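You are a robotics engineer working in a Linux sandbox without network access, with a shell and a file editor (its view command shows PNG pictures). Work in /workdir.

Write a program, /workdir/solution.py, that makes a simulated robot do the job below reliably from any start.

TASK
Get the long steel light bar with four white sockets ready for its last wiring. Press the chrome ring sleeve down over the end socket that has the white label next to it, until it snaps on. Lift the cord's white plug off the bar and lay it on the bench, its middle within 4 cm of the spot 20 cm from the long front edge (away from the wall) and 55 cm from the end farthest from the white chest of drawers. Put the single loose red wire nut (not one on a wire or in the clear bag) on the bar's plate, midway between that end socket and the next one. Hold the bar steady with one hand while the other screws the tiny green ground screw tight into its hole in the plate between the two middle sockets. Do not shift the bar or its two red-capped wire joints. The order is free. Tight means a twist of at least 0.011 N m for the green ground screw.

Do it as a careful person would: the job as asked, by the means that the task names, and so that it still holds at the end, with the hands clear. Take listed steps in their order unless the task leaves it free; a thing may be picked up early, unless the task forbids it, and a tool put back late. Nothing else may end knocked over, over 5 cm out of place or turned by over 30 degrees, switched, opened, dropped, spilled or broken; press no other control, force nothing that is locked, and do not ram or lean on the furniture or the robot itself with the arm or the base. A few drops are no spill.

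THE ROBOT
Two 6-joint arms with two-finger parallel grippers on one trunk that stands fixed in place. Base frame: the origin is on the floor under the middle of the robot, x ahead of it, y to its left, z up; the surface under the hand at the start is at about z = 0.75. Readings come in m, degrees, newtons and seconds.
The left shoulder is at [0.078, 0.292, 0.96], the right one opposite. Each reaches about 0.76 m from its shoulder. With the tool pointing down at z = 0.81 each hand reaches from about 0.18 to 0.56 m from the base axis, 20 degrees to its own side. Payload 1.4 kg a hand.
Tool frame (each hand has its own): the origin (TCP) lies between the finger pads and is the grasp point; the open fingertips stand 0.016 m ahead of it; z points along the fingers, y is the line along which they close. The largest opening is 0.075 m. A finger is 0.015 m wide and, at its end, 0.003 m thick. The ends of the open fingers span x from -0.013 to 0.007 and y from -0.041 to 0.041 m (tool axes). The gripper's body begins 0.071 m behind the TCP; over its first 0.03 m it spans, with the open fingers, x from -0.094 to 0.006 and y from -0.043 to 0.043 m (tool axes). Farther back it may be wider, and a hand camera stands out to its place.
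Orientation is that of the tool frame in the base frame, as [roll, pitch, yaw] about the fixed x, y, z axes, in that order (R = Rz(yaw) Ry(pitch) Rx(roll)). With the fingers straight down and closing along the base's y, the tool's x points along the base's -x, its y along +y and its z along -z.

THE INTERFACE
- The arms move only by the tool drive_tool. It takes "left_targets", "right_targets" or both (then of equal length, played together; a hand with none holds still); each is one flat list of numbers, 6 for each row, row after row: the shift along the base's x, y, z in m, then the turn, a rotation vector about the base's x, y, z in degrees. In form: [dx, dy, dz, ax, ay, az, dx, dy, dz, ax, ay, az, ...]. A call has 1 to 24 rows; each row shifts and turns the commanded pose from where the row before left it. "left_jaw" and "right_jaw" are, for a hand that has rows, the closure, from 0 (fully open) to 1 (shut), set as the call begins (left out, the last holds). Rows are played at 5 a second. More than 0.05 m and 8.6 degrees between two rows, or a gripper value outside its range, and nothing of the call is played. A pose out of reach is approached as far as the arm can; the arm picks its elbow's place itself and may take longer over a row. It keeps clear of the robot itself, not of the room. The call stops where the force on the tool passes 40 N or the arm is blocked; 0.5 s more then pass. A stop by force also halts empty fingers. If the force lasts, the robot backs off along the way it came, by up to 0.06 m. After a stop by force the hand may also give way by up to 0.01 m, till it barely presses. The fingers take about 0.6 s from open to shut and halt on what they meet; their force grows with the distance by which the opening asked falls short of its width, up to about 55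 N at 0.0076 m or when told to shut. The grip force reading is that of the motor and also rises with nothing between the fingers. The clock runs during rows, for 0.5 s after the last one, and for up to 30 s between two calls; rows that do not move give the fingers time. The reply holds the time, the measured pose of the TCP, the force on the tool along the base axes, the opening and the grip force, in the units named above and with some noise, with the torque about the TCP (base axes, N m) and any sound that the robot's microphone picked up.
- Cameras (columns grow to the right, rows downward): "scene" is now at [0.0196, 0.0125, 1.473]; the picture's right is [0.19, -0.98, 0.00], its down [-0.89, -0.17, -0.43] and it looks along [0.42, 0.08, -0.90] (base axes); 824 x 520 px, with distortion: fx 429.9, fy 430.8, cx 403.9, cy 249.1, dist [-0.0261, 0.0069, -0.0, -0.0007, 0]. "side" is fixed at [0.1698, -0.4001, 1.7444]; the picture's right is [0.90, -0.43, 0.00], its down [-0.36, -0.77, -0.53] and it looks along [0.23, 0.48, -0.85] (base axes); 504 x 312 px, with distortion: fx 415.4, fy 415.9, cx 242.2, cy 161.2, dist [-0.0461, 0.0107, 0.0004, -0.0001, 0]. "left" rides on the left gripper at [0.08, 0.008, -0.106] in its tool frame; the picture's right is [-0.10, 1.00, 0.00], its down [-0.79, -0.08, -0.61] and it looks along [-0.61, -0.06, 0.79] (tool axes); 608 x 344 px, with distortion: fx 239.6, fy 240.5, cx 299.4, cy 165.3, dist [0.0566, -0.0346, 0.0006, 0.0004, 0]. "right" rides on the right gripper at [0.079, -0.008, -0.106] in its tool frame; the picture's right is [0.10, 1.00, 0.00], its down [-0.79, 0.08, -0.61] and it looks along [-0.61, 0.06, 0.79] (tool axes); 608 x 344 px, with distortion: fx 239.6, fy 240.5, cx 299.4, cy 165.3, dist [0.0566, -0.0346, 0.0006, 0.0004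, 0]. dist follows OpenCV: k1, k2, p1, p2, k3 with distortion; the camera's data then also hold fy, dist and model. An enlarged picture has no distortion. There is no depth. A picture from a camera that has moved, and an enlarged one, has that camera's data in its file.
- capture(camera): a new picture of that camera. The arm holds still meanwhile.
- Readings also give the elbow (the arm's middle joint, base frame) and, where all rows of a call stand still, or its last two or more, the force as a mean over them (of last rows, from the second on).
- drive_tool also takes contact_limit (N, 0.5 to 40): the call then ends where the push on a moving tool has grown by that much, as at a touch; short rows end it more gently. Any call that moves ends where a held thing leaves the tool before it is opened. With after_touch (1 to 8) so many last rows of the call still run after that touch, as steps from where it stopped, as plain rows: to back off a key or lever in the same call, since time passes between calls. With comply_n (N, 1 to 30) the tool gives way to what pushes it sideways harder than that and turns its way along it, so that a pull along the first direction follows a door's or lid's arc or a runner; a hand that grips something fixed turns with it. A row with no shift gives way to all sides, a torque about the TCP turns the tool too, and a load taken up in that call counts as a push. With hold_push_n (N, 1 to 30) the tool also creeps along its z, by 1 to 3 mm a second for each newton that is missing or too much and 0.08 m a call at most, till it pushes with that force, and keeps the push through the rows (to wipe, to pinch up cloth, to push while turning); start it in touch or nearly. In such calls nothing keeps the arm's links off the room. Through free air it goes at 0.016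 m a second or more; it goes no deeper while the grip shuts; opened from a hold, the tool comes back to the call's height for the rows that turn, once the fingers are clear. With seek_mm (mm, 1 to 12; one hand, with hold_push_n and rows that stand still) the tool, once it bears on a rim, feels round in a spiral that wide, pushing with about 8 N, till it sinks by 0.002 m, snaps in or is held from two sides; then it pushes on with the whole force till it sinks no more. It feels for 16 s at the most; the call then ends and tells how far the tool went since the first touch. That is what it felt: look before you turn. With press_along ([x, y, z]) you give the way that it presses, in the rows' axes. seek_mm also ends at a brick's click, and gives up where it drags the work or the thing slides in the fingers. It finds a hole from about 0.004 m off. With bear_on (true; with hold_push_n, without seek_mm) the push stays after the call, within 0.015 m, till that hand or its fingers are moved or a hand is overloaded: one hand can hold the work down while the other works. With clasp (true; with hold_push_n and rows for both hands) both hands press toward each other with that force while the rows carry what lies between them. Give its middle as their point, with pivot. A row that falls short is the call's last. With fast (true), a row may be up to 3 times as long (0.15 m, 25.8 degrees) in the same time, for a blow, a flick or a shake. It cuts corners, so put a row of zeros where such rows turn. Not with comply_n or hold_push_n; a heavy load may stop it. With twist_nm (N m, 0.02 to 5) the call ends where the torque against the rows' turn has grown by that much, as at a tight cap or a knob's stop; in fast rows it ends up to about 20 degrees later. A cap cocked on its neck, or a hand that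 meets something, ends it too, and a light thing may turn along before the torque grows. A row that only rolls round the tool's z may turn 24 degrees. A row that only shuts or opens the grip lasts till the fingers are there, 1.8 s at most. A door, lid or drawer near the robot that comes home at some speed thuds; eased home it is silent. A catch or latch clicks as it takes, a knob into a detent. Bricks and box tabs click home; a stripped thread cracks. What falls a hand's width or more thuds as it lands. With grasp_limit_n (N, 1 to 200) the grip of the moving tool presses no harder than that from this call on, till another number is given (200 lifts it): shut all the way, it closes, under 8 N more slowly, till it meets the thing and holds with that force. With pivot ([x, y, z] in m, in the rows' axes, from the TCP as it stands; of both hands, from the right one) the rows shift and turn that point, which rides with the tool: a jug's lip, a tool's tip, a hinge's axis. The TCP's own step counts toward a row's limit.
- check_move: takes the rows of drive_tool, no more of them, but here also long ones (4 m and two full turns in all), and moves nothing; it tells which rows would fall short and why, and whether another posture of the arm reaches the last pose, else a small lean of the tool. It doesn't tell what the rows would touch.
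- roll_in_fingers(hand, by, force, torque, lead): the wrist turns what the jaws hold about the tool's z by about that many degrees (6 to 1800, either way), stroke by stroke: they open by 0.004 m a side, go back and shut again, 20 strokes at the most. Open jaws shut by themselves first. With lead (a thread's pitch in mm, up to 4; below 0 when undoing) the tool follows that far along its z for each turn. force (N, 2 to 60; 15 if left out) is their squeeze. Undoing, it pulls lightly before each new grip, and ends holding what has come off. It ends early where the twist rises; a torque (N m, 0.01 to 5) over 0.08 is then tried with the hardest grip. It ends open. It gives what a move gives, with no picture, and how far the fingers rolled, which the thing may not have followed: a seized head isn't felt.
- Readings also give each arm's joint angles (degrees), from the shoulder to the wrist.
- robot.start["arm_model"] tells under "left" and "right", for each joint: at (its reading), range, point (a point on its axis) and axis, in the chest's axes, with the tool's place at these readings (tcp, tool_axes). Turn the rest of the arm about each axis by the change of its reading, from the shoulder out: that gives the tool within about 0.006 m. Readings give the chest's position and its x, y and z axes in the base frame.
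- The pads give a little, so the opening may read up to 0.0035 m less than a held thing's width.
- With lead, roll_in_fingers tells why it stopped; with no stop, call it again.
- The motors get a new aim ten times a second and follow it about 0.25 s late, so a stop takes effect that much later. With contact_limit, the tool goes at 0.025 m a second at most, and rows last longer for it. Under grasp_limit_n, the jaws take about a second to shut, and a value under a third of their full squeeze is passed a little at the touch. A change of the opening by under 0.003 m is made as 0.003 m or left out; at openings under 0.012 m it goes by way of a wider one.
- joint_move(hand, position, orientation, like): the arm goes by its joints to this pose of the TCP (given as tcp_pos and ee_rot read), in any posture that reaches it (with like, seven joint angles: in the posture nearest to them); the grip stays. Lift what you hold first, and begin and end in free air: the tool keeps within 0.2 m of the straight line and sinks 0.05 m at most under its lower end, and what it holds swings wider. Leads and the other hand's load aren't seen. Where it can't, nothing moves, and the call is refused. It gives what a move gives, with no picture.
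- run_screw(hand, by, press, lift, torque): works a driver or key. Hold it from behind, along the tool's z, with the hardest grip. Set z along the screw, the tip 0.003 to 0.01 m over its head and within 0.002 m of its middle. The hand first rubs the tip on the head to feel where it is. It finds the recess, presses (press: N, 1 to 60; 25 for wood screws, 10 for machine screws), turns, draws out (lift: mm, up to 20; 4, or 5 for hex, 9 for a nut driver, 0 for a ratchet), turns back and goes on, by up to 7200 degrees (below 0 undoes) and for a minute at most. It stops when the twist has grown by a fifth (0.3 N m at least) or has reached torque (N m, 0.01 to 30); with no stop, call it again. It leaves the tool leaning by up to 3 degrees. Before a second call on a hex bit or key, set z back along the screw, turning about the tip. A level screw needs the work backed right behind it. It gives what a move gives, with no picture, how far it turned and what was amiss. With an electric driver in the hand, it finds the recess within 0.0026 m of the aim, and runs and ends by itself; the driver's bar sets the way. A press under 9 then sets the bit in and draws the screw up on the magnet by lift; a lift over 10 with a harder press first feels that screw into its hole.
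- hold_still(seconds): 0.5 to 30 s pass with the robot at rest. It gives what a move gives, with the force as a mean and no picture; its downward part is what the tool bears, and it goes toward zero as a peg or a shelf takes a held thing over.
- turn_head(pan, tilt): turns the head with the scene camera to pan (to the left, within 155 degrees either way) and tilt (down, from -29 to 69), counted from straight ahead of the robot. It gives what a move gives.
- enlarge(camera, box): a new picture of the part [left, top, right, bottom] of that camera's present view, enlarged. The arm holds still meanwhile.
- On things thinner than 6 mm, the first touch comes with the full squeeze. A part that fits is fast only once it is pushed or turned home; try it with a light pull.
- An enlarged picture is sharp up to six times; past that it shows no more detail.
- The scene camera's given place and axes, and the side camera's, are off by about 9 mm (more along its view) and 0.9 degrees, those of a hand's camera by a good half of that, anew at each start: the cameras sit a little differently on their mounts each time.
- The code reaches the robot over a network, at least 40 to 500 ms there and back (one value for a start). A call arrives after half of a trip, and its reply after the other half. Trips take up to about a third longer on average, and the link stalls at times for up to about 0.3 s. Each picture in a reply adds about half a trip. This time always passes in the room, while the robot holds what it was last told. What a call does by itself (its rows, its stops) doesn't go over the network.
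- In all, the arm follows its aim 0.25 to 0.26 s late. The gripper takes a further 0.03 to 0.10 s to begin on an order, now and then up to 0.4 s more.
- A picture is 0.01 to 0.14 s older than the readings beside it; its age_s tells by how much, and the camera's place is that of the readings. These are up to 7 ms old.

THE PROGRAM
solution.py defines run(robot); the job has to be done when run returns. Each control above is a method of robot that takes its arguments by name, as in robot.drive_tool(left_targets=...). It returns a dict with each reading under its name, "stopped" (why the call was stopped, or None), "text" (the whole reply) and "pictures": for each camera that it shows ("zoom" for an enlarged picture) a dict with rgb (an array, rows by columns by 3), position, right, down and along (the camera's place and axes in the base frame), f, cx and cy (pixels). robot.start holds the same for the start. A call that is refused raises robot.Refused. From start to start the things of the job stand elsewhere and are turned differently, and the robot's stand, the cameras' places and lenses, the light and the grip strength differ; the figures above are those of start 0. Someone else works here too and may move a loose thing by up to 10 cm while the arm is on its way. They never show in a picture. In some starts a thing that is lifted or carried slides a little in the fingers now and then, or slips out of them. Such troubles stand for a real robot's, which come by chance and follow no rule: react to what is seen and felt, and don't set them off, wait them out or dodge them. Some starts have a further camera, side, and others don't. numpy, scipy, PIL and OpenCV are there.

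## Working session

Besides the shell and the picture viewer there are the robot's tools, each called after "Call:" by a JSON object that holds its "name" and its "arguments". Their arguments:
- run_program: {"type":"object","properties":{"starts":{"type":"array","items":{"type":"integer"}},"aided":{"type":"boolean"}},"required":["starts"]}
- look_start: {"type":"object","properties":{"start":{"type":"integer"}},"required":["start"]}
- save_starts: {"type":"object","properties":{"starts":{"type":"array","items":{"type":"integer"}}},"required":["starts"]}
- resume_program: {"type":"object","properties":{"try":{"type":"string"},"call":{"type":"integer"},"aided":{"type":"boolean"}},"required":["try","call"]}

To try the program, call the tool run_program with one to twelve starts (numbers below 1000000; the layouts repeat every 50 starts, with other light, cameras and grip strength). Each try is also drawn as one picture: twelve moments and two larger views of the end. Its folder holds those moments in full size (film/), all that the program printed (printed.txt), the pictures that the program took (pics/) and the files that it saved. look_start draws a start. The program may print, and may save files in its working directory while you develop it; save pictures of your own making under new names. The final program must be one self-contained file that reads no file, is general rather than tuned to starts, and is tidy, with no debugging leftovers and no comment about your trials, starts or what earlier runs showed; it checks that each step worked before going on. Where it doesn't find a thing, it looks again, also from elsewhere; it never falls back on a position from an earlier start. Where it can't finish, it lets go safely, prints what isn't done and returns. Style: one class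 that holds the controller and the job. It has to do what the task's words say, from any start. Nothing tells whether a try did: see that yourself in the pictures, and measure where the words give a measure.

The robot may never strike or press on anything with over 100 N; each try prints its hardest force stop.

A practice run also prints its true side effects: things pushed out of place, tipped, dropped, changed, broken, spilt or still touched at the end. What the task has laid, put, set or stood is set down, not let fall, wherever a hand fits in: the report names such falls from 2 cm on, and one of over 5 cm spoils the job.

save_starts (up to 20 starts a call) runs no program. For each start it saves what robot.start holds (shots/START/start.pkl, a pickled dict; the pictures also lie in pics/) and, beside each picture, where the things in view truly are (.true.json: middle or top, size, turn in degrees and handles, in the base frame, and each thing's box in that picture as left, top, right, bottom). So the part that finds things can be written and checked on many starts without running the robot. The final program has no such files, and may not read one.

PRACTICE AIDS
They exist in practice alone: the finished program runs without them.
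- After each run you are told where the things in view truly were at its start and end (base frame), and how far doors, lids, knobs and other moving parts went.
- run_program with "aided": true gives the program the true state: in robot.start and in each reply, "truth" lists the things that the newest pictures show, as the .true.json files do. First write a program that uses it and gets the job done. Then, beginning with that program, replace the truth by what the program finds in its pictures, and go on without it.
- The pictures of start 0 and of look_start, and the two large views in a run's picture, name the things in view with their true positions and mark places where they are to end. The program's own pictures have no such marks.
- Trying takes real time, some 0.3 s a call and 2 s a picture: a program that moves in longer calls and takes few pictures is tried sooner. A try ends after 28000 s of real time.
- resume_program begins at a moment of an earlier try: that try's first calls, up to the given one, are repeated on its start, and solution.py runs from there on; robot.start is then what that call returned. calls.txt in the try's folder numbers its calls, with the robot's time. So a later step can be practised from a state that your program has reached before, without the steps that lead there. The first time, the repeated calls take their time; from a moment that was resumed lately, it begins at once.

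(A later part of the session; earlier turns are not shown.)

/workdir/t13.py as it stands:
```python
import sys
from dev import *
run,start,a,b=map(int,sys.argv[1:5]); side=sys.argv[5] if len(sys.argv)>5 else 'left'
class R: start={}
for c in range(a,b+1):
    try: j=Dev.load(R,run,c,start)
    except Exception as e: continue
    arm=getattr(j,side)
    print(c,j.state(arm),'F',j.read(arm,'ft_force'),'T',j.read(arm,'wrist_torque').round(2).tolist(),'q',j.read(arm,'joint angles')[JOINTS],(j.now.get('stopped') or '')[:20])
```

View /workdir/v/b.png

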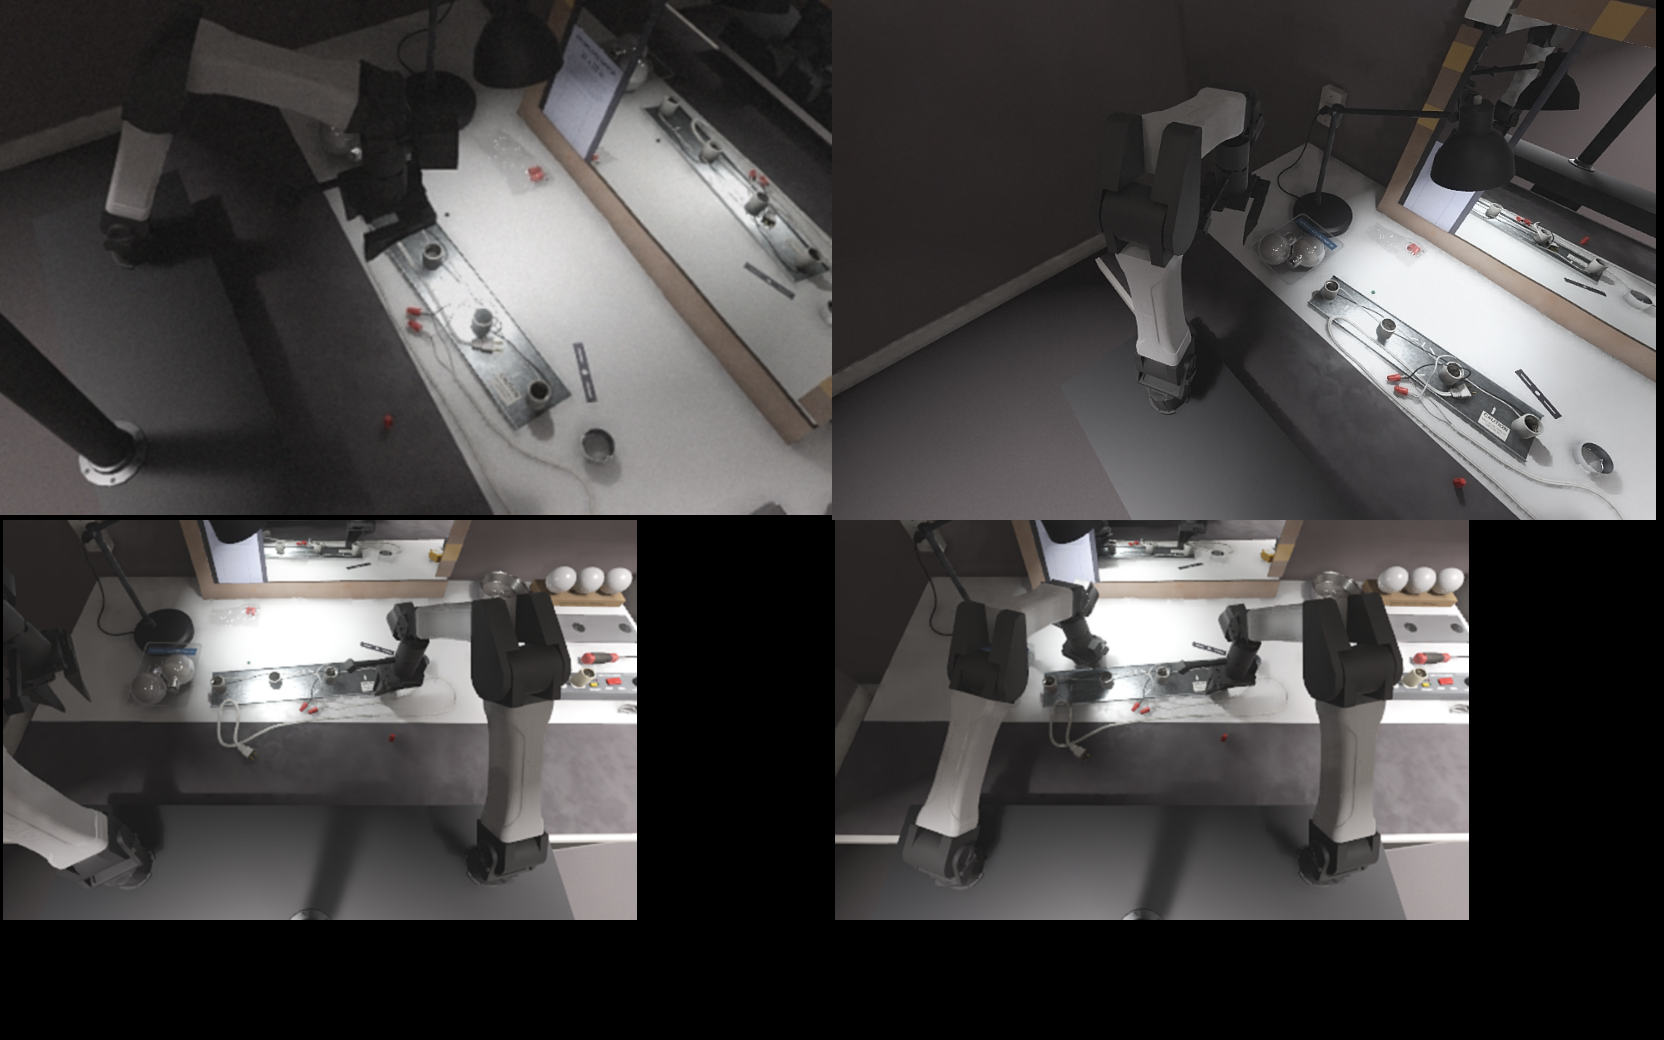

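```bash
cd /workdir; for s in 6 2; do echo "=== $s"; awk '/> place_nut/,/MARK nut/' runs/038_start$s/log.txt | grep -v '^>' | cut -c1-175 | head -48; done; python t13.py 38 6 612 630 right | cut -c1-130
```

```text
=== 6
  nuts#77 [([127.2, -195.2, 12.0], 1, 0.86), ([16.1, -93.9, 6.0], 0, 0.85), ([-6.1, -82.1, 6.0], 0, 0.79), ([-127.9, 274.8, 6.0], 0, 0.74)]
< seek @550-553 None R tip [ 532.6 -299.9  193.3] yaw 54 lean 1 w 75.1 Fz 1.0 at [ 127.2 -195.2   12. ] truth [([127, -196, 12], 57.0, 0)]
  locate#78 right FAILED 132 0.45 tw [ 1.9 -2.1 -1.1] [-0.2  0.5 -0.3] tip [ 127.5 -194.1   61.4] 2.6
  nuts#79 [([128.9, -198.9, 12.0], 1, 0.83)]
< settle @558-560 True R tip [ 127.9 -198.9   32.5] yaw 126 lean 26 w 34.2 Fz 1.6 miss [-0.1  1.   1.5]
  locate#80 right FAILED 131 0.45 tw [-1.3 -1.2  1.1] [ 0.3  1.  -0.2] tip [ 128.  -198.4   32.5] 2.4
  nuts#81 [([128.8, -200.8, 12.0], 1, 0.81), ([16.3, -89.4, 6.0], 0, 0.73)]
< settle @562-565 True R tip [ 129.3 -200.9   10.5] yaw 126 lean 26 w 34.2 Fz 1.9 miss [-0.  -0.6  1.5]
< close_in @553-565 None R tip [ 129.3 -200.9   10.5] yaw 126 lean 26 w 34.2 Fz 1.9 at [ 128.8 -200.8   12. ] truth [([127, -196, 12], 57.0, 0)]
< grip @565-566 None R tip [ 129.1 -200.8   10.3] yaw 126 lean 26 w 10.4 Fz 0.4 
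  locate#82 right FAILED 248 0.5 tw [ 0.6 -1.9  0.6] [ 0.4 -0.1 -0.1] tip [142.9  -3.   33.4] 2.2
< settle @570-572 True R tip [146.1  -3.8  17.9] yaw 113 lean 26 w 10.4 Fz 1.3 miss [-0.7 -0.8  0.1]
< lower @572-626 False R tip [144.8  -1.5  13.4] yaw 113 lean 35 w 10.4 Fz 7.4 miss [1.4 0.8 1.3]
< release @627-628 None R tip [148.2  -6.    5.4] yaw 113 lean 34 w 34.2 Fz 7.4 
< place_nut @550-628 False 220s
  nuts#83 [([16.4, -101.5, 6.0], 0, 0.9), ([-7.3, -88.4, 6.0], 0, 0.84), ([142.5, -3.0, 12.0], 1, 0.81)]
< seek @628-632 None R tip [ 532.  -303.2  196.8] yaw 53 lean 0 w 34.2 Fz 1.6 at [142.5  -3.   12. ] truth [([143, -6, 14], 50.0, 0)]
< place_nut @628-632 True 12s
None
== MARK nut 632
=== 2
  nuts#76 [([21.6, -87.9, 6.0], 0, 0.87), ([-0.5, -72.9, 6.0], 0, 0.83), ([200.3, -184.7, 12.0], 1, 0.77), ([-124.5, 272.0, 6.0], 0, 0.7)]
< seek @533-536 None R tip [ 447.6 -237.   206.3] yaw 54 lean 1 w 74.9 Fz 0.7 at [ 200.3 -184.7   12. ] truth [([199, -184, 12], 1.0, 0)]
  locate#77 right FAILED 102 0.29 tw [-27.6  -0.4 -22.2] [-1.9  6.8 -0.2] tip [ 199.3 -185.6   63.6] 2.0
  nuts#78 [([192.7, -183.4, 12.0], 1, 0.88)]
< settle @541-543 True R tip [ 193.  -182.9   32.8] yaw 107 lean 9 w 33.9 Fz 1.4 miss [ 0.6 -0.2  1.8]
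  locate#79 right FAILED 93 0.3 tw [-29.1 -11.5 -18.9] [-1.5  4.7 -0.2] tip [ 193.2 -182.2   32.6] 1.8
  nuts#80 [([191.4, -184.8, 12.0], 1, 0.86)]
< settle @545-548 True R tip [ 191.1 -185.2   10.3] yaw 107 lean 9 w 33.9 Fz 2.5 miss [-0.4  0.3  1.3]
< close_in @536-548 None R tip [ 191.1 -185.2   10.3] yaw 107 lean 9 w 33.9 Fz 2.5 at [ 191.4 -184.8   12. ] truth [([199, -184, 12], 1.0, 0)]
< grip @548-549 None R tip [ 192.  -185.9    7.8] yaw 107 lean 9 w 10.5 Fz 1.4 
  locate#81 right  256 0.57 tw [ 0.  -0.1  0. ] [ 0.3 -0.4 -0.1] tip [144.4  -0.4  32.7] 1.3
< settle @553-556 True R tip [145.2  -4.6  15. ] yaw 107 lean 8 w 10.9 Fz 1.9 miss [-0.6  0.3 -0.3]
< lower @556-584 False R tip [145.2  -3.3  12.2] yaw 107 lean 10 w 10.9 Fz 8.5 miss [0.8 0.4 2.6]
< release @585-586 None R tip [145.7  -5.5   3.7] yaw 107 lean 10 w 33.9 Fz 6.1 
< place_nut @533-586 False 130s
  nuts#82 [([-0.6, -73.6, 6.0], 0, 0.88), ([21.8, -88.2, 6.0], 0, 0.88), ([156.1, 2.5, 12.0], 1, 0.8)]
< seek @586-590 None R tip [ 446.5 -239.4  205.6] yaw 54 lean 1 w 33.9 Fz 0.7 at [156.1   2.5  12. ] truth [([153, 2, 14], -1.0, 0)]
  locate#83 right  257 0.54 tw [-0.8  0.6  0. ] [-0.   0.1  0.3] tip [155.5   6.6  71.7] 1.3
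  nuts#84 [([143.5, 3.9, 12.0], 1, 0.77)]
  locate#85 right  248 0.51 tw [-0.5  0.5 -0. ] [0.1 0.  0.1] tip [145.4   5.7  69.4] 1.6
  nuts#86 [([143.3, 4.0, 12.0], 1, 0.78)]
< settle @598-602 True R tip [142.7   4.7  29.5] yaw 106 lean 8 w 33.9 Fz 0.1 miss [ 0.7  0.7 -1.5]
  locate#87 right  257 0.58 tw [0.6 0.8 0.2] [ 0.1 -0.2  0. ] tip [143.8   4.7  29.1] 1.3
  nuts#88 [([143.7, 3.0, 12.0], 1, 0.62)]
< settle @604-607 True R tip [143.2   3.6  10.3] yaw 106 lean 8 w 33.9 Fz -0.4 miss [0.5 0.6 1.3]
< close_in @590-607 None R tip [143.2   3.6  10.3] yaw 106 lean 8 w 33.9 Fz -0.4 at [143.7   3.   12. ] truth [([153, 2, 14], -1.0, 0)]
< grip @607-608 None R tip [143.9   3.3   7.3] yaw 107 lean 7 w 12.5 Fz 0.5 
  locate#89 right  271 0.6 tw [-0.1 -0.   0.1] [-0.  -0.1 -0.1] tip [145.   -1.2  28.6] 1.2
< settle @612-615 True R tip [145.1  -2.6  15.1] yaw 107 lean 8 w 12.5 Fz -0.5 miss [0.1 0.  0.4]
< lower @615-630 True R tip [145.3  -3.    6.9] yaw 107 lean 8 w 12.5 Fz -0.5 miss [-0.3 -0.2 -2.2]
< release @631-632 None R tip [146.3  -2.6   4.7] yaw 107 lean 9 w 34.3 Fz 0.3 
< place_nut @586-632 False 81s
it doesn't end up where it belongs
== MARK nut 632
612 R tip [145.1  -1.9  14.1] yaw 113 lean 33 w 10.4 Fz 5.2 F [4.5 2.5 5.2] T [-0.02, 0.0, 0.02] q [29.4 59.6 65.2 21.9 91.5 -3.3]
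613 R tip [145.4  -1.7  14. ] yaw 113 lean 33 w 10.4 Fz 5.5 F [5.  3.7 5.5] T [-0.04, 0.06, -0.01] q [29.4 59.6 65.3 21.8 91.5 -3.
614 R tip [145.   -1.8  14. ] yaw 113 lean 33 w 10.4 Fz 5.3 F [4.5 2.4 5.3] T [0.05, 0.02, 0.04] q [29.5 59.5 65.6 21.5 91.5 -3.3]
615 R tip [145.1  -1.9  13.8] yaw 113 lean 33 w 10.4 Fz 6.2 F [4.1 3.  6.2] T [-0.01, 0.02, 0.04] q [29.4 59.3 65.9 21.2 91.5 -3.3
616 R tip [145.   -1.8  13.7] yaw 113 lean 34 w 10.4 Fz 5.8 F [4.  2.8 5.8] T [0.02, 0.01, 0.02] q [29.4 59.2 66.3 20.8 91.5 -3.3]
617 R tip [145.   -1.8  13.7] yaw 113 lean 34 w 10.4 Fz 5.5 F [4.  2.2 5.5] T [0.03, 0.06, 0.04] q [29.4 59.2 66.3 20.8 91.5 -3.3]
618 R tip [145.2  -1.8  13.6] yaw 113 lean 34 w 10.4 Fz 6.4 F [4.5 2.7 6.4] T [0.02, 0.04, 0.04] q [29.4 58.9 66.9 20.1 91.5 -3.3]
619 R tip [145.1  -1.8  13.6] yaw 113 lean 34 w 10.4 Fz 6.0 F [4.5 2.8 6. ] T [0.01, 0.02, 0.01] q [29.4 58.8 67.3 19.7 91.5 -3.3]
620 R tip [145.   -1.9  13.5] yaw 113 lean 34 w 10.4 Fz 6.1 F [4.4 2.1 6.1] T [-0.01, 0.02, 0.01] q [29.4 58.8 67.4 19.6 91.5 -3.3
621 R tip [145.   -1.9  13.5] yaw 113 lean 34 w 10.4 Fz 6.1 F [3.2 2.2 6.1] T [-0.01, 0.0, 0.0] q [29.4 58.8 67.4 19.6 91.5 -3.3] 
622 R tip [145.2  -1.7  13.4] yaw 113 lean 34 w 10.4 Fz 7.0 F [3.9 1.5 7. ] T [0.02, 0.03, 0.04] q [29.4 58.6 67.9 19.  91.5 -3.3]
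623 R tip [145.3  -1.8  13.4] yaw 113 lean 35 w 10.4 Fz 6.7 F [3.5 1.8 6.7] T [0.0, 0.0, -0.01] q [29.4 58.4 68.3 18.5 91.5 -3.3] 
624 R tip [145.3  -1.8  13.4] yaw 113 lean 35 w 10.4 Fz 5.9 F [3.6 2.1 5.9] T [0.02, 0.0, 0.01] q [29.4 58.4 68.4 18.5 91.5 -3.3] 
625 R tip [144.4  -1.8  13.5] yaw 113 lean 35 w 10.4 Fz 6.8 F [2.7 2.3 6.8] T [0.02, 0.01, 0.03] q [29.5 58.3 68.7 18.1 91.5 -3.2]
626 R tip [144.8  -1.5  13.4] yaw 113 lean 35 w 10.4 Fz 7.4 F [3.2 2.1 7.4] T [0.01, 0.07, 0.0] q [29.5 58.3 68.8 18.  91.5 -3.2] 
627 R tip [144.8  -1.4  13.2] yaw 113 lean 35 w 10.4 Fz 7.9 F [0.1 0.4 7.9] T [0.04, 0.02, 0.01] q [29.5 58.2 69.1 17.6 91.5 -3.2]
628 R tip [148.2  -6.    5.4] yaw 113 lean 34 w 34.2 Fz 7.4 F [ 0.4 -0.1  7.4] T [0.16, -0.02, -0.01] q [29.3 58.8 69.1 18.5 91.5 
629 R tip [174.9 -74.1  19.4] yaw 112 lean 26 w 34.2 Fz -1.2 F [ 4.2  1.9 -1.2] T [0.05, -0.07, -0.06] q [29.3 47.2 84.6 22.2 91.4
630 R tip [176.4 -75.9 123.4] yaw 112 lean 17 w 34.2 Fz -1.8 F [-4.1 -3.1 -1.8] T [0.02, -0.01, -0.01] q [29.3 51.  51.5 60.6 91.7
```

```bash
cd /workdir; for s in 4 3; do echo "=== $s"; awk '/> press_sleeve/,/MARK sleeve/' runs/038_start$s/log.txt | grep -v '^>' | cut -c1-175 | head -48; done; echo; grep -h "locate#" runs/038_*/log.txt | awk '{f=($3=="FAILED"); print f, $(3+f), $(4+f)}' | sort -k3,3n | head -30 | tr '\n' ';'
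```

```text
=== 4
  fit#31 sleeve 154 0.77 [324.6  31.9  -0.4] yaw 84 tilt 0
< seek @184-189 None R tip [ 472.6 -320.4  204.4] yaw 54 lean 1 w 15.8 Fz 1.8 at [324.6  31.9  -0.4] truth [([324, 31, 11], -90.0, 0)]
  locate#32 right  100 0.68 tw [ 8.5 -0.1  0.4] [-0.3 -0.7  1.4] tip [323.4  21.8  63.1] 1.1
  fit#33 sleeve 124 0.62 [326.4  27.4  -1.1] yaw 84 tilt 1
< settle @194-195 True R tip [326.   27.2  18.7] yaw 88 lean 20 w 75.0 Fz 1.3 miss [-0.2  0.3  0.8]
  locate#34 right  65 0.65 tw [-0.6 -0.5 -0.6] [ 0.  -0.1  0. ] tip [325.7  28.2  19.3] 1.1
  fit#35 sleeve 98 0.49 [327.   26.7  -0.5] yaw 84 tilt 0
  fit#36 sleeve 143 0.72 [324.5  31.3   0.1] yaw 84 tilt 0
< seek @197-201 None R tip [ 475.9 -320.8  204.5] yaw 54 lean 1 w 75.0 Fz 1.2 at [324.5  31.3   0.1] truth [([324, 31, 11], -90.0, 0)]
  locate#37 right  99 0.71 tw [ 1.4  1.  -0.3] [ 0.2 -0.   0.2] tip [324.2  31.7  68.2] 1.0
  fit#38 sleeve 147 0.74 [326.9  26.6  -0.6] yaw 84 tilt 1
< settle @206-212 True R tip [327.3  27.3  21.1] yaw 88 lean 20 w 75.0 Fz -1.6 miss [ 0.7 -0.3  2.7]
  locate#39 right  67 0.64 tw [-0.4 -1.2  0.6] [ 0.1 -0.1 -0.1] tip [326.3  28.3  20.3] 1.1
  fit#40 sleeve 100 0.5 [327.4  26.    0. ] yaw 84 tilt 0
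  fit#41 sleeve 139 0.7 [324.7  31.8  -0.5] yaw 84 tilt 0
< seek @214-218 None R tip [ 476.8 -319.6  208. ] yaw 54 lean 1 w 75.0 Fz 1.4 at [324.7  31.8  -0.5] truth [([324, 31, 11], -90.0, 0)]
  locate#42 right  99 0.71 tw [ 1.   0.8 -0.8] [0.1 0.1 0.2] tip [324.1  32.2  67. ] 1.0
  fit#43 sleeve 140 0.7 [327.   26.4  -0.3] yaw 84 tilt 1
< settle @223-228 True R tip [327.4  26.8  19.9] yaw 88 lean 20 w 75.0 Fz -1.4 miss [ 0.5 -0.3  1.2]
  locate#44 right  61 0.63 tw [-0.9 -0.6  0.6] [-0. -0. -0.] tip [327.1  28.1  19.2] 1.4
  fit#45 sleeve 111 0.56 [327.4  25.9   0.1] yaw 84 tilt 1
< settle @230-242 True R tip [327.5  25.8   7.9] yaw 88 lean 20 w 75.0 Fz -0.1 miss [-0.1 -0.   0.7]
< close_in @189-242 None R tip [327.5  25.8   7.9] yaw 88 lean 20 w 75.0 Fz -0.1 at [327.4  25.9   0.1] truth [([324, 31, 11], -90.0, 0)]
< grip @242-243 None R tip [327.7  26.3   8.1] yaw 88 lean 20 w 48.8 Fz -0.1 
  locate#46 right  178 0.53 tw [-2.5  1.4  0.6] [-0.   0.1 -0.2] tip [220.    4.7  62.9] 1.5
  fit#47 sleeve 111 0.71 [220.    3.6  54.7] yaw 96 tilt 1
  locate#48 right FAILED 165 0.49 tw [-0.3  0.1  0. ] [ 0.1 -0.1 -0. ] tip [218.3   0.3  53.6] 2.1
  fit#49 sleeve 99 0.63 [218.3  -0.8  45.2] yaw 96 tilt 1
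< settle @250-252 True R tip [218.2   0.9  55.3] yaw 100 lean 20 w 48.8 Fz -2.7 miss [-0.2 -0.6  1.4]
  locate#50 right FAILED 158 0.47 tw [-0.2 -0.2  0. ] [ 0.1 -0.  -0.1] tip [218.4   1.3  55.2] 2.1
  !! call 274 None | right joints allow a turn about the tool's z of: [110.0, -120.0] | heard: snap
< release @276-277 None R tip [216.9   0.3  28.9] yaw 100 lean 21 w 74.9 Fz 0.9 
  locate#51 right  204 0.52 tw [-1.6 -0.  -0.5] [-0.1 -0.2 -0.2] tip [220.  -14.8  71.9] 1.5
  fit#52 sleeve 155 0.78 [217.1   0.9  20.6] yaw 84 tilt 0
< press_sleeve @180-280 True 189s
None
== MARK sleeve 280
=== 3
  fit#40 sleeve 177 0.88 [325.9  30.2  -0.9] yaw 84 tilt 0
< seek @456-461 None R tip [ 485.9 -259.1  201.3] yaw 53 lean 1 w 15.8 Fz 0.0 at [325.9  30.2  -0.9] truth [([324, 31, 11], -90.0, 0)]
  locate#41 right  108 0.72 tw [ 5.4 -0.8  0.2] [-0.3  0.4  1.1] tip [324.3  24.1  66.7] 1.1
  fit#42 sleeve 153 0.76 [327.4  25.5  -0. ] yaw 84 tilt 0
< settle @466-468 True R tip [327.9  26.1  17.5] yaw 89 lean 13 w 74.9 Fz 1.9 miss [ 0.6 -0.5 -1.5]
  locate#43 right  93 0.76 tw [ 0.6 -0.2  0.3] [-0.1  0.1 -0.2] tip [327.7  25.2  16.7] 1.2
  fit#44 sleeve 118 0.59 [327.1  26.1  -0.1] yaw 84 tilt 1
< settle @470-473 True R tip [327.2  25.9   7.2] yaw 89 lean 13 w 74.9 Fz 1.0 miss [-0.2 -0.1  0.3]
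< close_in @461-473 None R tip [327.2  25.9   7.2] yaw 89 lean 13 w 74.9 Fz 1.0 at [327.1  26.1  -0.1] truth [([324, 31, 11], -90.0, 0)]
< grip @473-474 None R tip [328.1  24.7   4.7] yaw 89 lean 13 w 48.8 Fz 0.8 
  locate#45 right  227 0.63 tw [-1.6  3.6  1.1] [-0.1 -0.  -0. ] tip [225.4   2.3  60. ] 1.6
  fit#46 sleeve 83 0.54 [225.1   3.6  56.1] yaw 96 tilt 1
  locate#47 right  229 0.61 tw [-0.3  0.3 -0.2] [ 0.   0.  -0.1] tip [217.5   1.3  57.4] 1.3
  fit#48 sleeve 89 0.59 [217.1   2.9  53.2] yaw 97 tilt 1
< settle @481-486 True R tip [217.2  -1.1  50.5] yaw 102 lean 13 w 48.8 Fz -1.2 miss [0.3 0.7 0.8]
  locate#49 right  201 0.54 tw [ 0.5 -0.2  0.4] [ 0.  -0.1  0. ] tip [217.   -1.8  50.2] 1.6
  !! call 506 None | right joints allow a turn about the tool's z of: [120.0, -120.0] | heard: snap
< release @508-509 None R tip [217.9  -0.1  24.9] yaw 102 lean 14 w 74.9 Fz 0.4 
  locate#50 right  279 0.65 tw [-0.5 -0.8 -0.6] [-0.  -0.1 -0.2] tip [221.1 -17.1  68.4] 1.3
  fit#51 sleeve 164 0.82 [216.9   1.2  20.4] yaw 84 tilt 0
< press_sleeve @453-512 True 121s
None
== MARK sleeve 512

1 76 0.2;1 102 0.22;1 102 0.29;1 93 0.3;1 107 0.39;1 123 0.43;1 131 0.45;1 132 0.45;1 185 0.46;1 158 0.47;1 182 0.47;1 192 0.47;1 154 0.48;1 178 0.48;1 165 0.49;1 187 0.49;1 195 0.49;1 162 0.5;1 248 0.5;1 270 0.5;0 164 0.51;0 165 0.51;0 166 0.51;0 167 0.51;0 170 0.51;0 173 0.51;0 225 0.51;0 248 0.51;0 276 0.51;0 295 0.51;
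```

```bash
cd /workdir; for s in 6 4; do echo "=== $s"; awk '/> lay_plug/,/MARK plug/' runs/038_start$s/log.txt | grep -v '^>' | cut -c1-175 | sed -n '3,45p'; done
```

```text
=== 6
  line 0.4 0.1461 32.3
  line 90.4 0.7985 46.9
< find_the_spot @5-10 None L tip [-343.2 -203.7  197.9] yaw 114 lean 0 w 75.1 Fz 0.6 spot [-151.2 -188.     0. ] (true [-139.3 -178.6    0. ])
  locate#3 left  325 0.58 tw [18.  -6.3  3.2] [ 0.  -2.2  1.9] tip [-92.1 -38.9 109.7] 1.6
< calibrate @10-13 None L tip [-92.1 -38.9 109.7] yaw 83 lean 23 w 75.1 Fz 0.8 
  fit#4 plug 88 0.56 [106.2 -10.2   8.5] yaw 54 tilt 3
< seek @13-15 None L tip [-340.3 -201.   197.7] yaw 114 lean 0 w 75.1 Fz 1.3 at [106.2 -10.2   8.5] truth [([107, -12, 10], -121.0, 90)]
  locate#5 left  158 0.75 tw [-1.9  3.2  0.7] [ 0.4  0.1 -0. ] tip [-32.6 -26.7  60. ] 1.4
  cord#6 [-38.  -31.5   1.5]
< settle @19-22 True L tip [-36.8 -31.7  31.3] yaw -0 lean 0 w 19.7 Fz 0.2 miss [-0.1 -1.2  1.8]
  locate#7 left  125 0.69 tw [0.1 0.3 0. ] [0.1 0.  0.4] tip [-37.4 -30.7  31.2] 1.5
  cord#8 [-38.  -31.5   1.5]
< settle @24-27 True L tip [-37.7 -31.6  15.8] yaw -1 lean 1 w 19.7 Fz 1.5 miss [-0.1 -0.3  2.3]
  locate#9 left  104 0.68 tw [-0.9 -0.1 -0.3] [0. 0. 0.] tip [-38.6 -29.6  15.4] 1.2
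  cord#10 [-38.  -32.    1.5]
< settle @29-32 True L tip [-38.  -33.    3.8] yaw -1 lean 1 w 19.7 Fz 1.5 miss [-1.  -0.1  0.8]
< grip @32-33 None L tip [-38.  -32.4   3.2] yaw -1 lean 1 w 4.6 Fz 1.0 
< release @37-38 None L tip [-175.2  -35.7   13.8] yaw 0 lean 1 w 20.6 Fz 0.1 
< draw_through @15-38 None L tip [-175.2  -35.7   13.8] yaw 0 lean 1 w 20.6 Fz 0.1 
< lay_plug @5-38 False 98s
  fit#11 plug 103 0.66 [-24.2 -21.4   8.6] yaw 43 tilt 2
< seek @38-42 None L tip [-345.3 -201.9  203.5] yaw 113 lean 1 w 20.6 Fz 1.0 at [-24.2 -21.4   8.6] truth [([-25, -21, 10], -130.0, 90)]
  locate#12 left  166 0.6 tw [ 1.  -3.3 -0.6] [-0.1 -0.4 -0.5] tip [-28.6 -17.6  65.5] 1.3
  fit#13 plug 70 0.5 [-24.1 -21.    9.3] yaw 42 tilt 3
< settle @47-48 True L tip [-23.5 -21.6  26.9] yaw 42 lean 6 w 32.5 Fz 0.4 miss [-0.5 -0.7  1.2]
  locate#14 left  147 0.62 tw [-1.4  0.   0.5] [ 0.  -0.1 -0.1] tip [-23.8 -20.   26.3] 1.3
  fit#15 plug 89 0.64 [-24.6 -20.    8.4] yaw 44 tilt 6
< settle @50-54 True L tip [-23.7 -20.1   5.2] yaw 43 lean 6 w 32.5 Fz 2.4 miss [ 0.1 -0.9  0.2]
< close_in @42-54 None L tip [-23.7 -20.1   5.2] yaw 43 lean 6 w 32.5 Fz 2.4 at [-24.6 -20.    8.4] truth [([-25, -21, 10], -130.0, 90)]
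< grip @54-55 None L tip [-24.3 -21.1   4.8] yaw 43 lean 6 w 22.3 Fz 1.6 
  locate#16 left  155 0.54 tw [-1.6  4.2  0.3] [ 0.1 -0.1  0.2] tip [-147.1 -182.7   13.3] 1.6
< lower @61-67 True L tip [-151.6 -188.3    3.1] yaw -7 lean 7 w 22.3 Fz 3.4 miss [ 0.7 -0.1 -0.8]
< release @67-68 None L tip [-150.5 -182.4    3.9] yaw -7 lean 8 w 42.3 Fz 3.2 
< carry_plug @42-68 None L tip [-150.5 -182.4    3.9] yaw -7 lean 8 w 42.3 Fz 3.2 
< lay_plug @38-68 False 91s
  fit#17 plug 113 0.72 [-148.7 -194.8    8.8] yaw -23 tilt 7
< seek @68-72 None L tip [-340.8 -203.1  204.1] yaw 113 lean 1 w 42.3 Fz -0.2 at [-148.7 -194.8    8.8] truth [([-148, -195, 8], 162.0, 84)]
< lay_plug @68-72 True 10s
None
== MARK plug 72
=== 4
  line -0.6 0.178 53.2
  line 89.4 0.7493 50.8
< find_the_spot @5-10 None L tip [-404.9 -236.7  199. ] yaw 115 lean 0 w 75.0 Fz 1.0 spot [-152.2 -187.5    0. ] (true [-139.3 -178.6    0. ])
  locate#3 left  335 0.66 tw [-17.9  -0.1   4.1] [-1.6 -3.7  1.1] tip [-81.4  -5.7 106.6] 2.6
< calibrate @10-13 None L tip [-81.4  -5.7 106.6] yaw 75 lean 21 w 75.0 Fz -0.9 
  fit#4 plug 81 0.52 [106.1  -8.3   8.6] yaw 54 tilt 4
< seek @13-15 None L tip [-402.5 -231.1  195.7] yaw 115 lean 0 w 75.0 Fz 2.4 at [106.1  -8.3   8.6] truth [([107, -12, 10], -121.0, 90)]
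  locate#5 left  158 0.71 tw [2.5 0.6 0.5] [-0.4  0.7  0.2] tip [-33.9 -31.8  63.4] 1.6
  cord#6 [-38.  -31.5   1.5]
< settle @19-23 True L tip [-37.9 -31.1  31.5] yaw -0 lean 1 w 19.7 Fz 0.4 miss [ 0.4 -0.1  2. ]
  locate#7 left  116 0.69 tw [-1.2  0.  -0.5] [0.  0.2 0.2] tip [-37.6 -28.6  31.8] 1.7
  cord#8 [-38.  -31.5   1.5]
< settle @25-30 True L tip [-37.8 -31.6  13.8] yaw -1 lean 1 w 19.7 Fz 0.8 miss [-0.  -0.2  0.3]
  locate#9 left  107 0.75 tw [-1.4 -0.5  0.4] [-0.   0.  -0.1] tip [-38.3 -28.9  13.2] 1.7
  cord#10 [-38.  -32.5   1.5]
< settle @32-34 True L tip [-38.8 -33.4   3.1] yaw -1 lean 1 w 19.7 Fz 0.2 miss [-0.9  0.7  0.1]
< grip @34-35 None L tip [-37.6 -31.7   7.1] yaw -0 lean 0 w 4.5 Fz 0.0 
< release @39-40 None L tip [-176.4  -36.6   10.6] yaw -0 lean 1 w 20.5 Fz 0.1 
< draw_through @15-40 None L tip [-176.4  -36.6   10.6] yaw -0 lean 1 w 20.5 Fz 0.1 
< lay_plug @5-40 False 115s
  fit#11 plug 99 0.63 [-23.9 -19.    8.4] yaw 45 tilt 4
< seek @40-44 None L tip [-403.5 -234.4  204.2] yaw 114 lean 1 w 20.5 Fz -0.7 at [-23.9 -19.    8.4] truth [([-24, -21, 10], -130.0, 90)]
  locate#12 left  176 0.58 tw [ 1.1 -2.6  0.3] [-0.  -0.6 -0.3] tip [-26.7 -18.5  66.6] 1.6
  fit#13 plug 90 0.64 [-24.  -19.4   9.2] yaw 44 tilt 2
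< settle @49-51 True L tip [-23.2 -19.8  26.5] yaw 44 lean 9 w 32.5 Fz 0.2 miss [-0.3 -0.9  0.9]
  locate#14 left  166 0.65 tw [ 0.2 -0.2 -0.8] [-0.  -0.3 -0.2] tip [-23.6 -19.6  27. ] 1.4
  fit#15 plug 83 0.59 [-23.1 -18.5   7.4] yaw 41 tilt 5
< settle @53-64 True L tip [-22.9 -18.1   5.4] yaw 41 lean 9 w 32.3 Fz 4.7 miss [ 0.4 -0.2  1.5]
< close_in @44-64 None L tip [-22.9 -18.1   5.4] yaw 41 lean 9 w 32.3 Fz 4.7 at [-23.1 -18.5   7.4] truth [([-24, -21, 10], -130.0, 90)]
< grip @64-65 None L tip [-21.9 -18.7   4.6] yaw 41 lean 8 w 22.2 Fz 3.4 
  locate#16 left  219 0.58 tw [-1.3  3.4 -0.8] [-0.3 -0.1  0.2] tip [-146.7 -184.1   15.6] 1.8
< lower @71-79 False L tip [-151.3 -187.9    6. ] yaw -14 lean 10 w 22.2 Fz 7.9 miss [ 0.8 -0.3  1.3]
< release @79-80 None L tip [-148.4 -179.1    8.1] yaw -15 lean 11 w 42.2 Fz 7.3 
< carry_plug @44-80 None L tip [-148.4 -179.1    8.1] yaw -15 lean 11 w 42.2 Fz 7.3 
< lay_plug @40-80 False 112s
  fit#17 plug 103 0.66 [-145.3 -183.     8.2] yaw -35 tilt 7
< seek @80-84 None L tip [-399.7 -237.4  200.5] yaw 115 lean 1 w 42.2 Fz -1.9 at [-145.3 -183.     8.2] truth [([-147, -183, 8], 152.0, 87)]
< lay_plug @80-84 True 11s
None
== MARK plug 84
```

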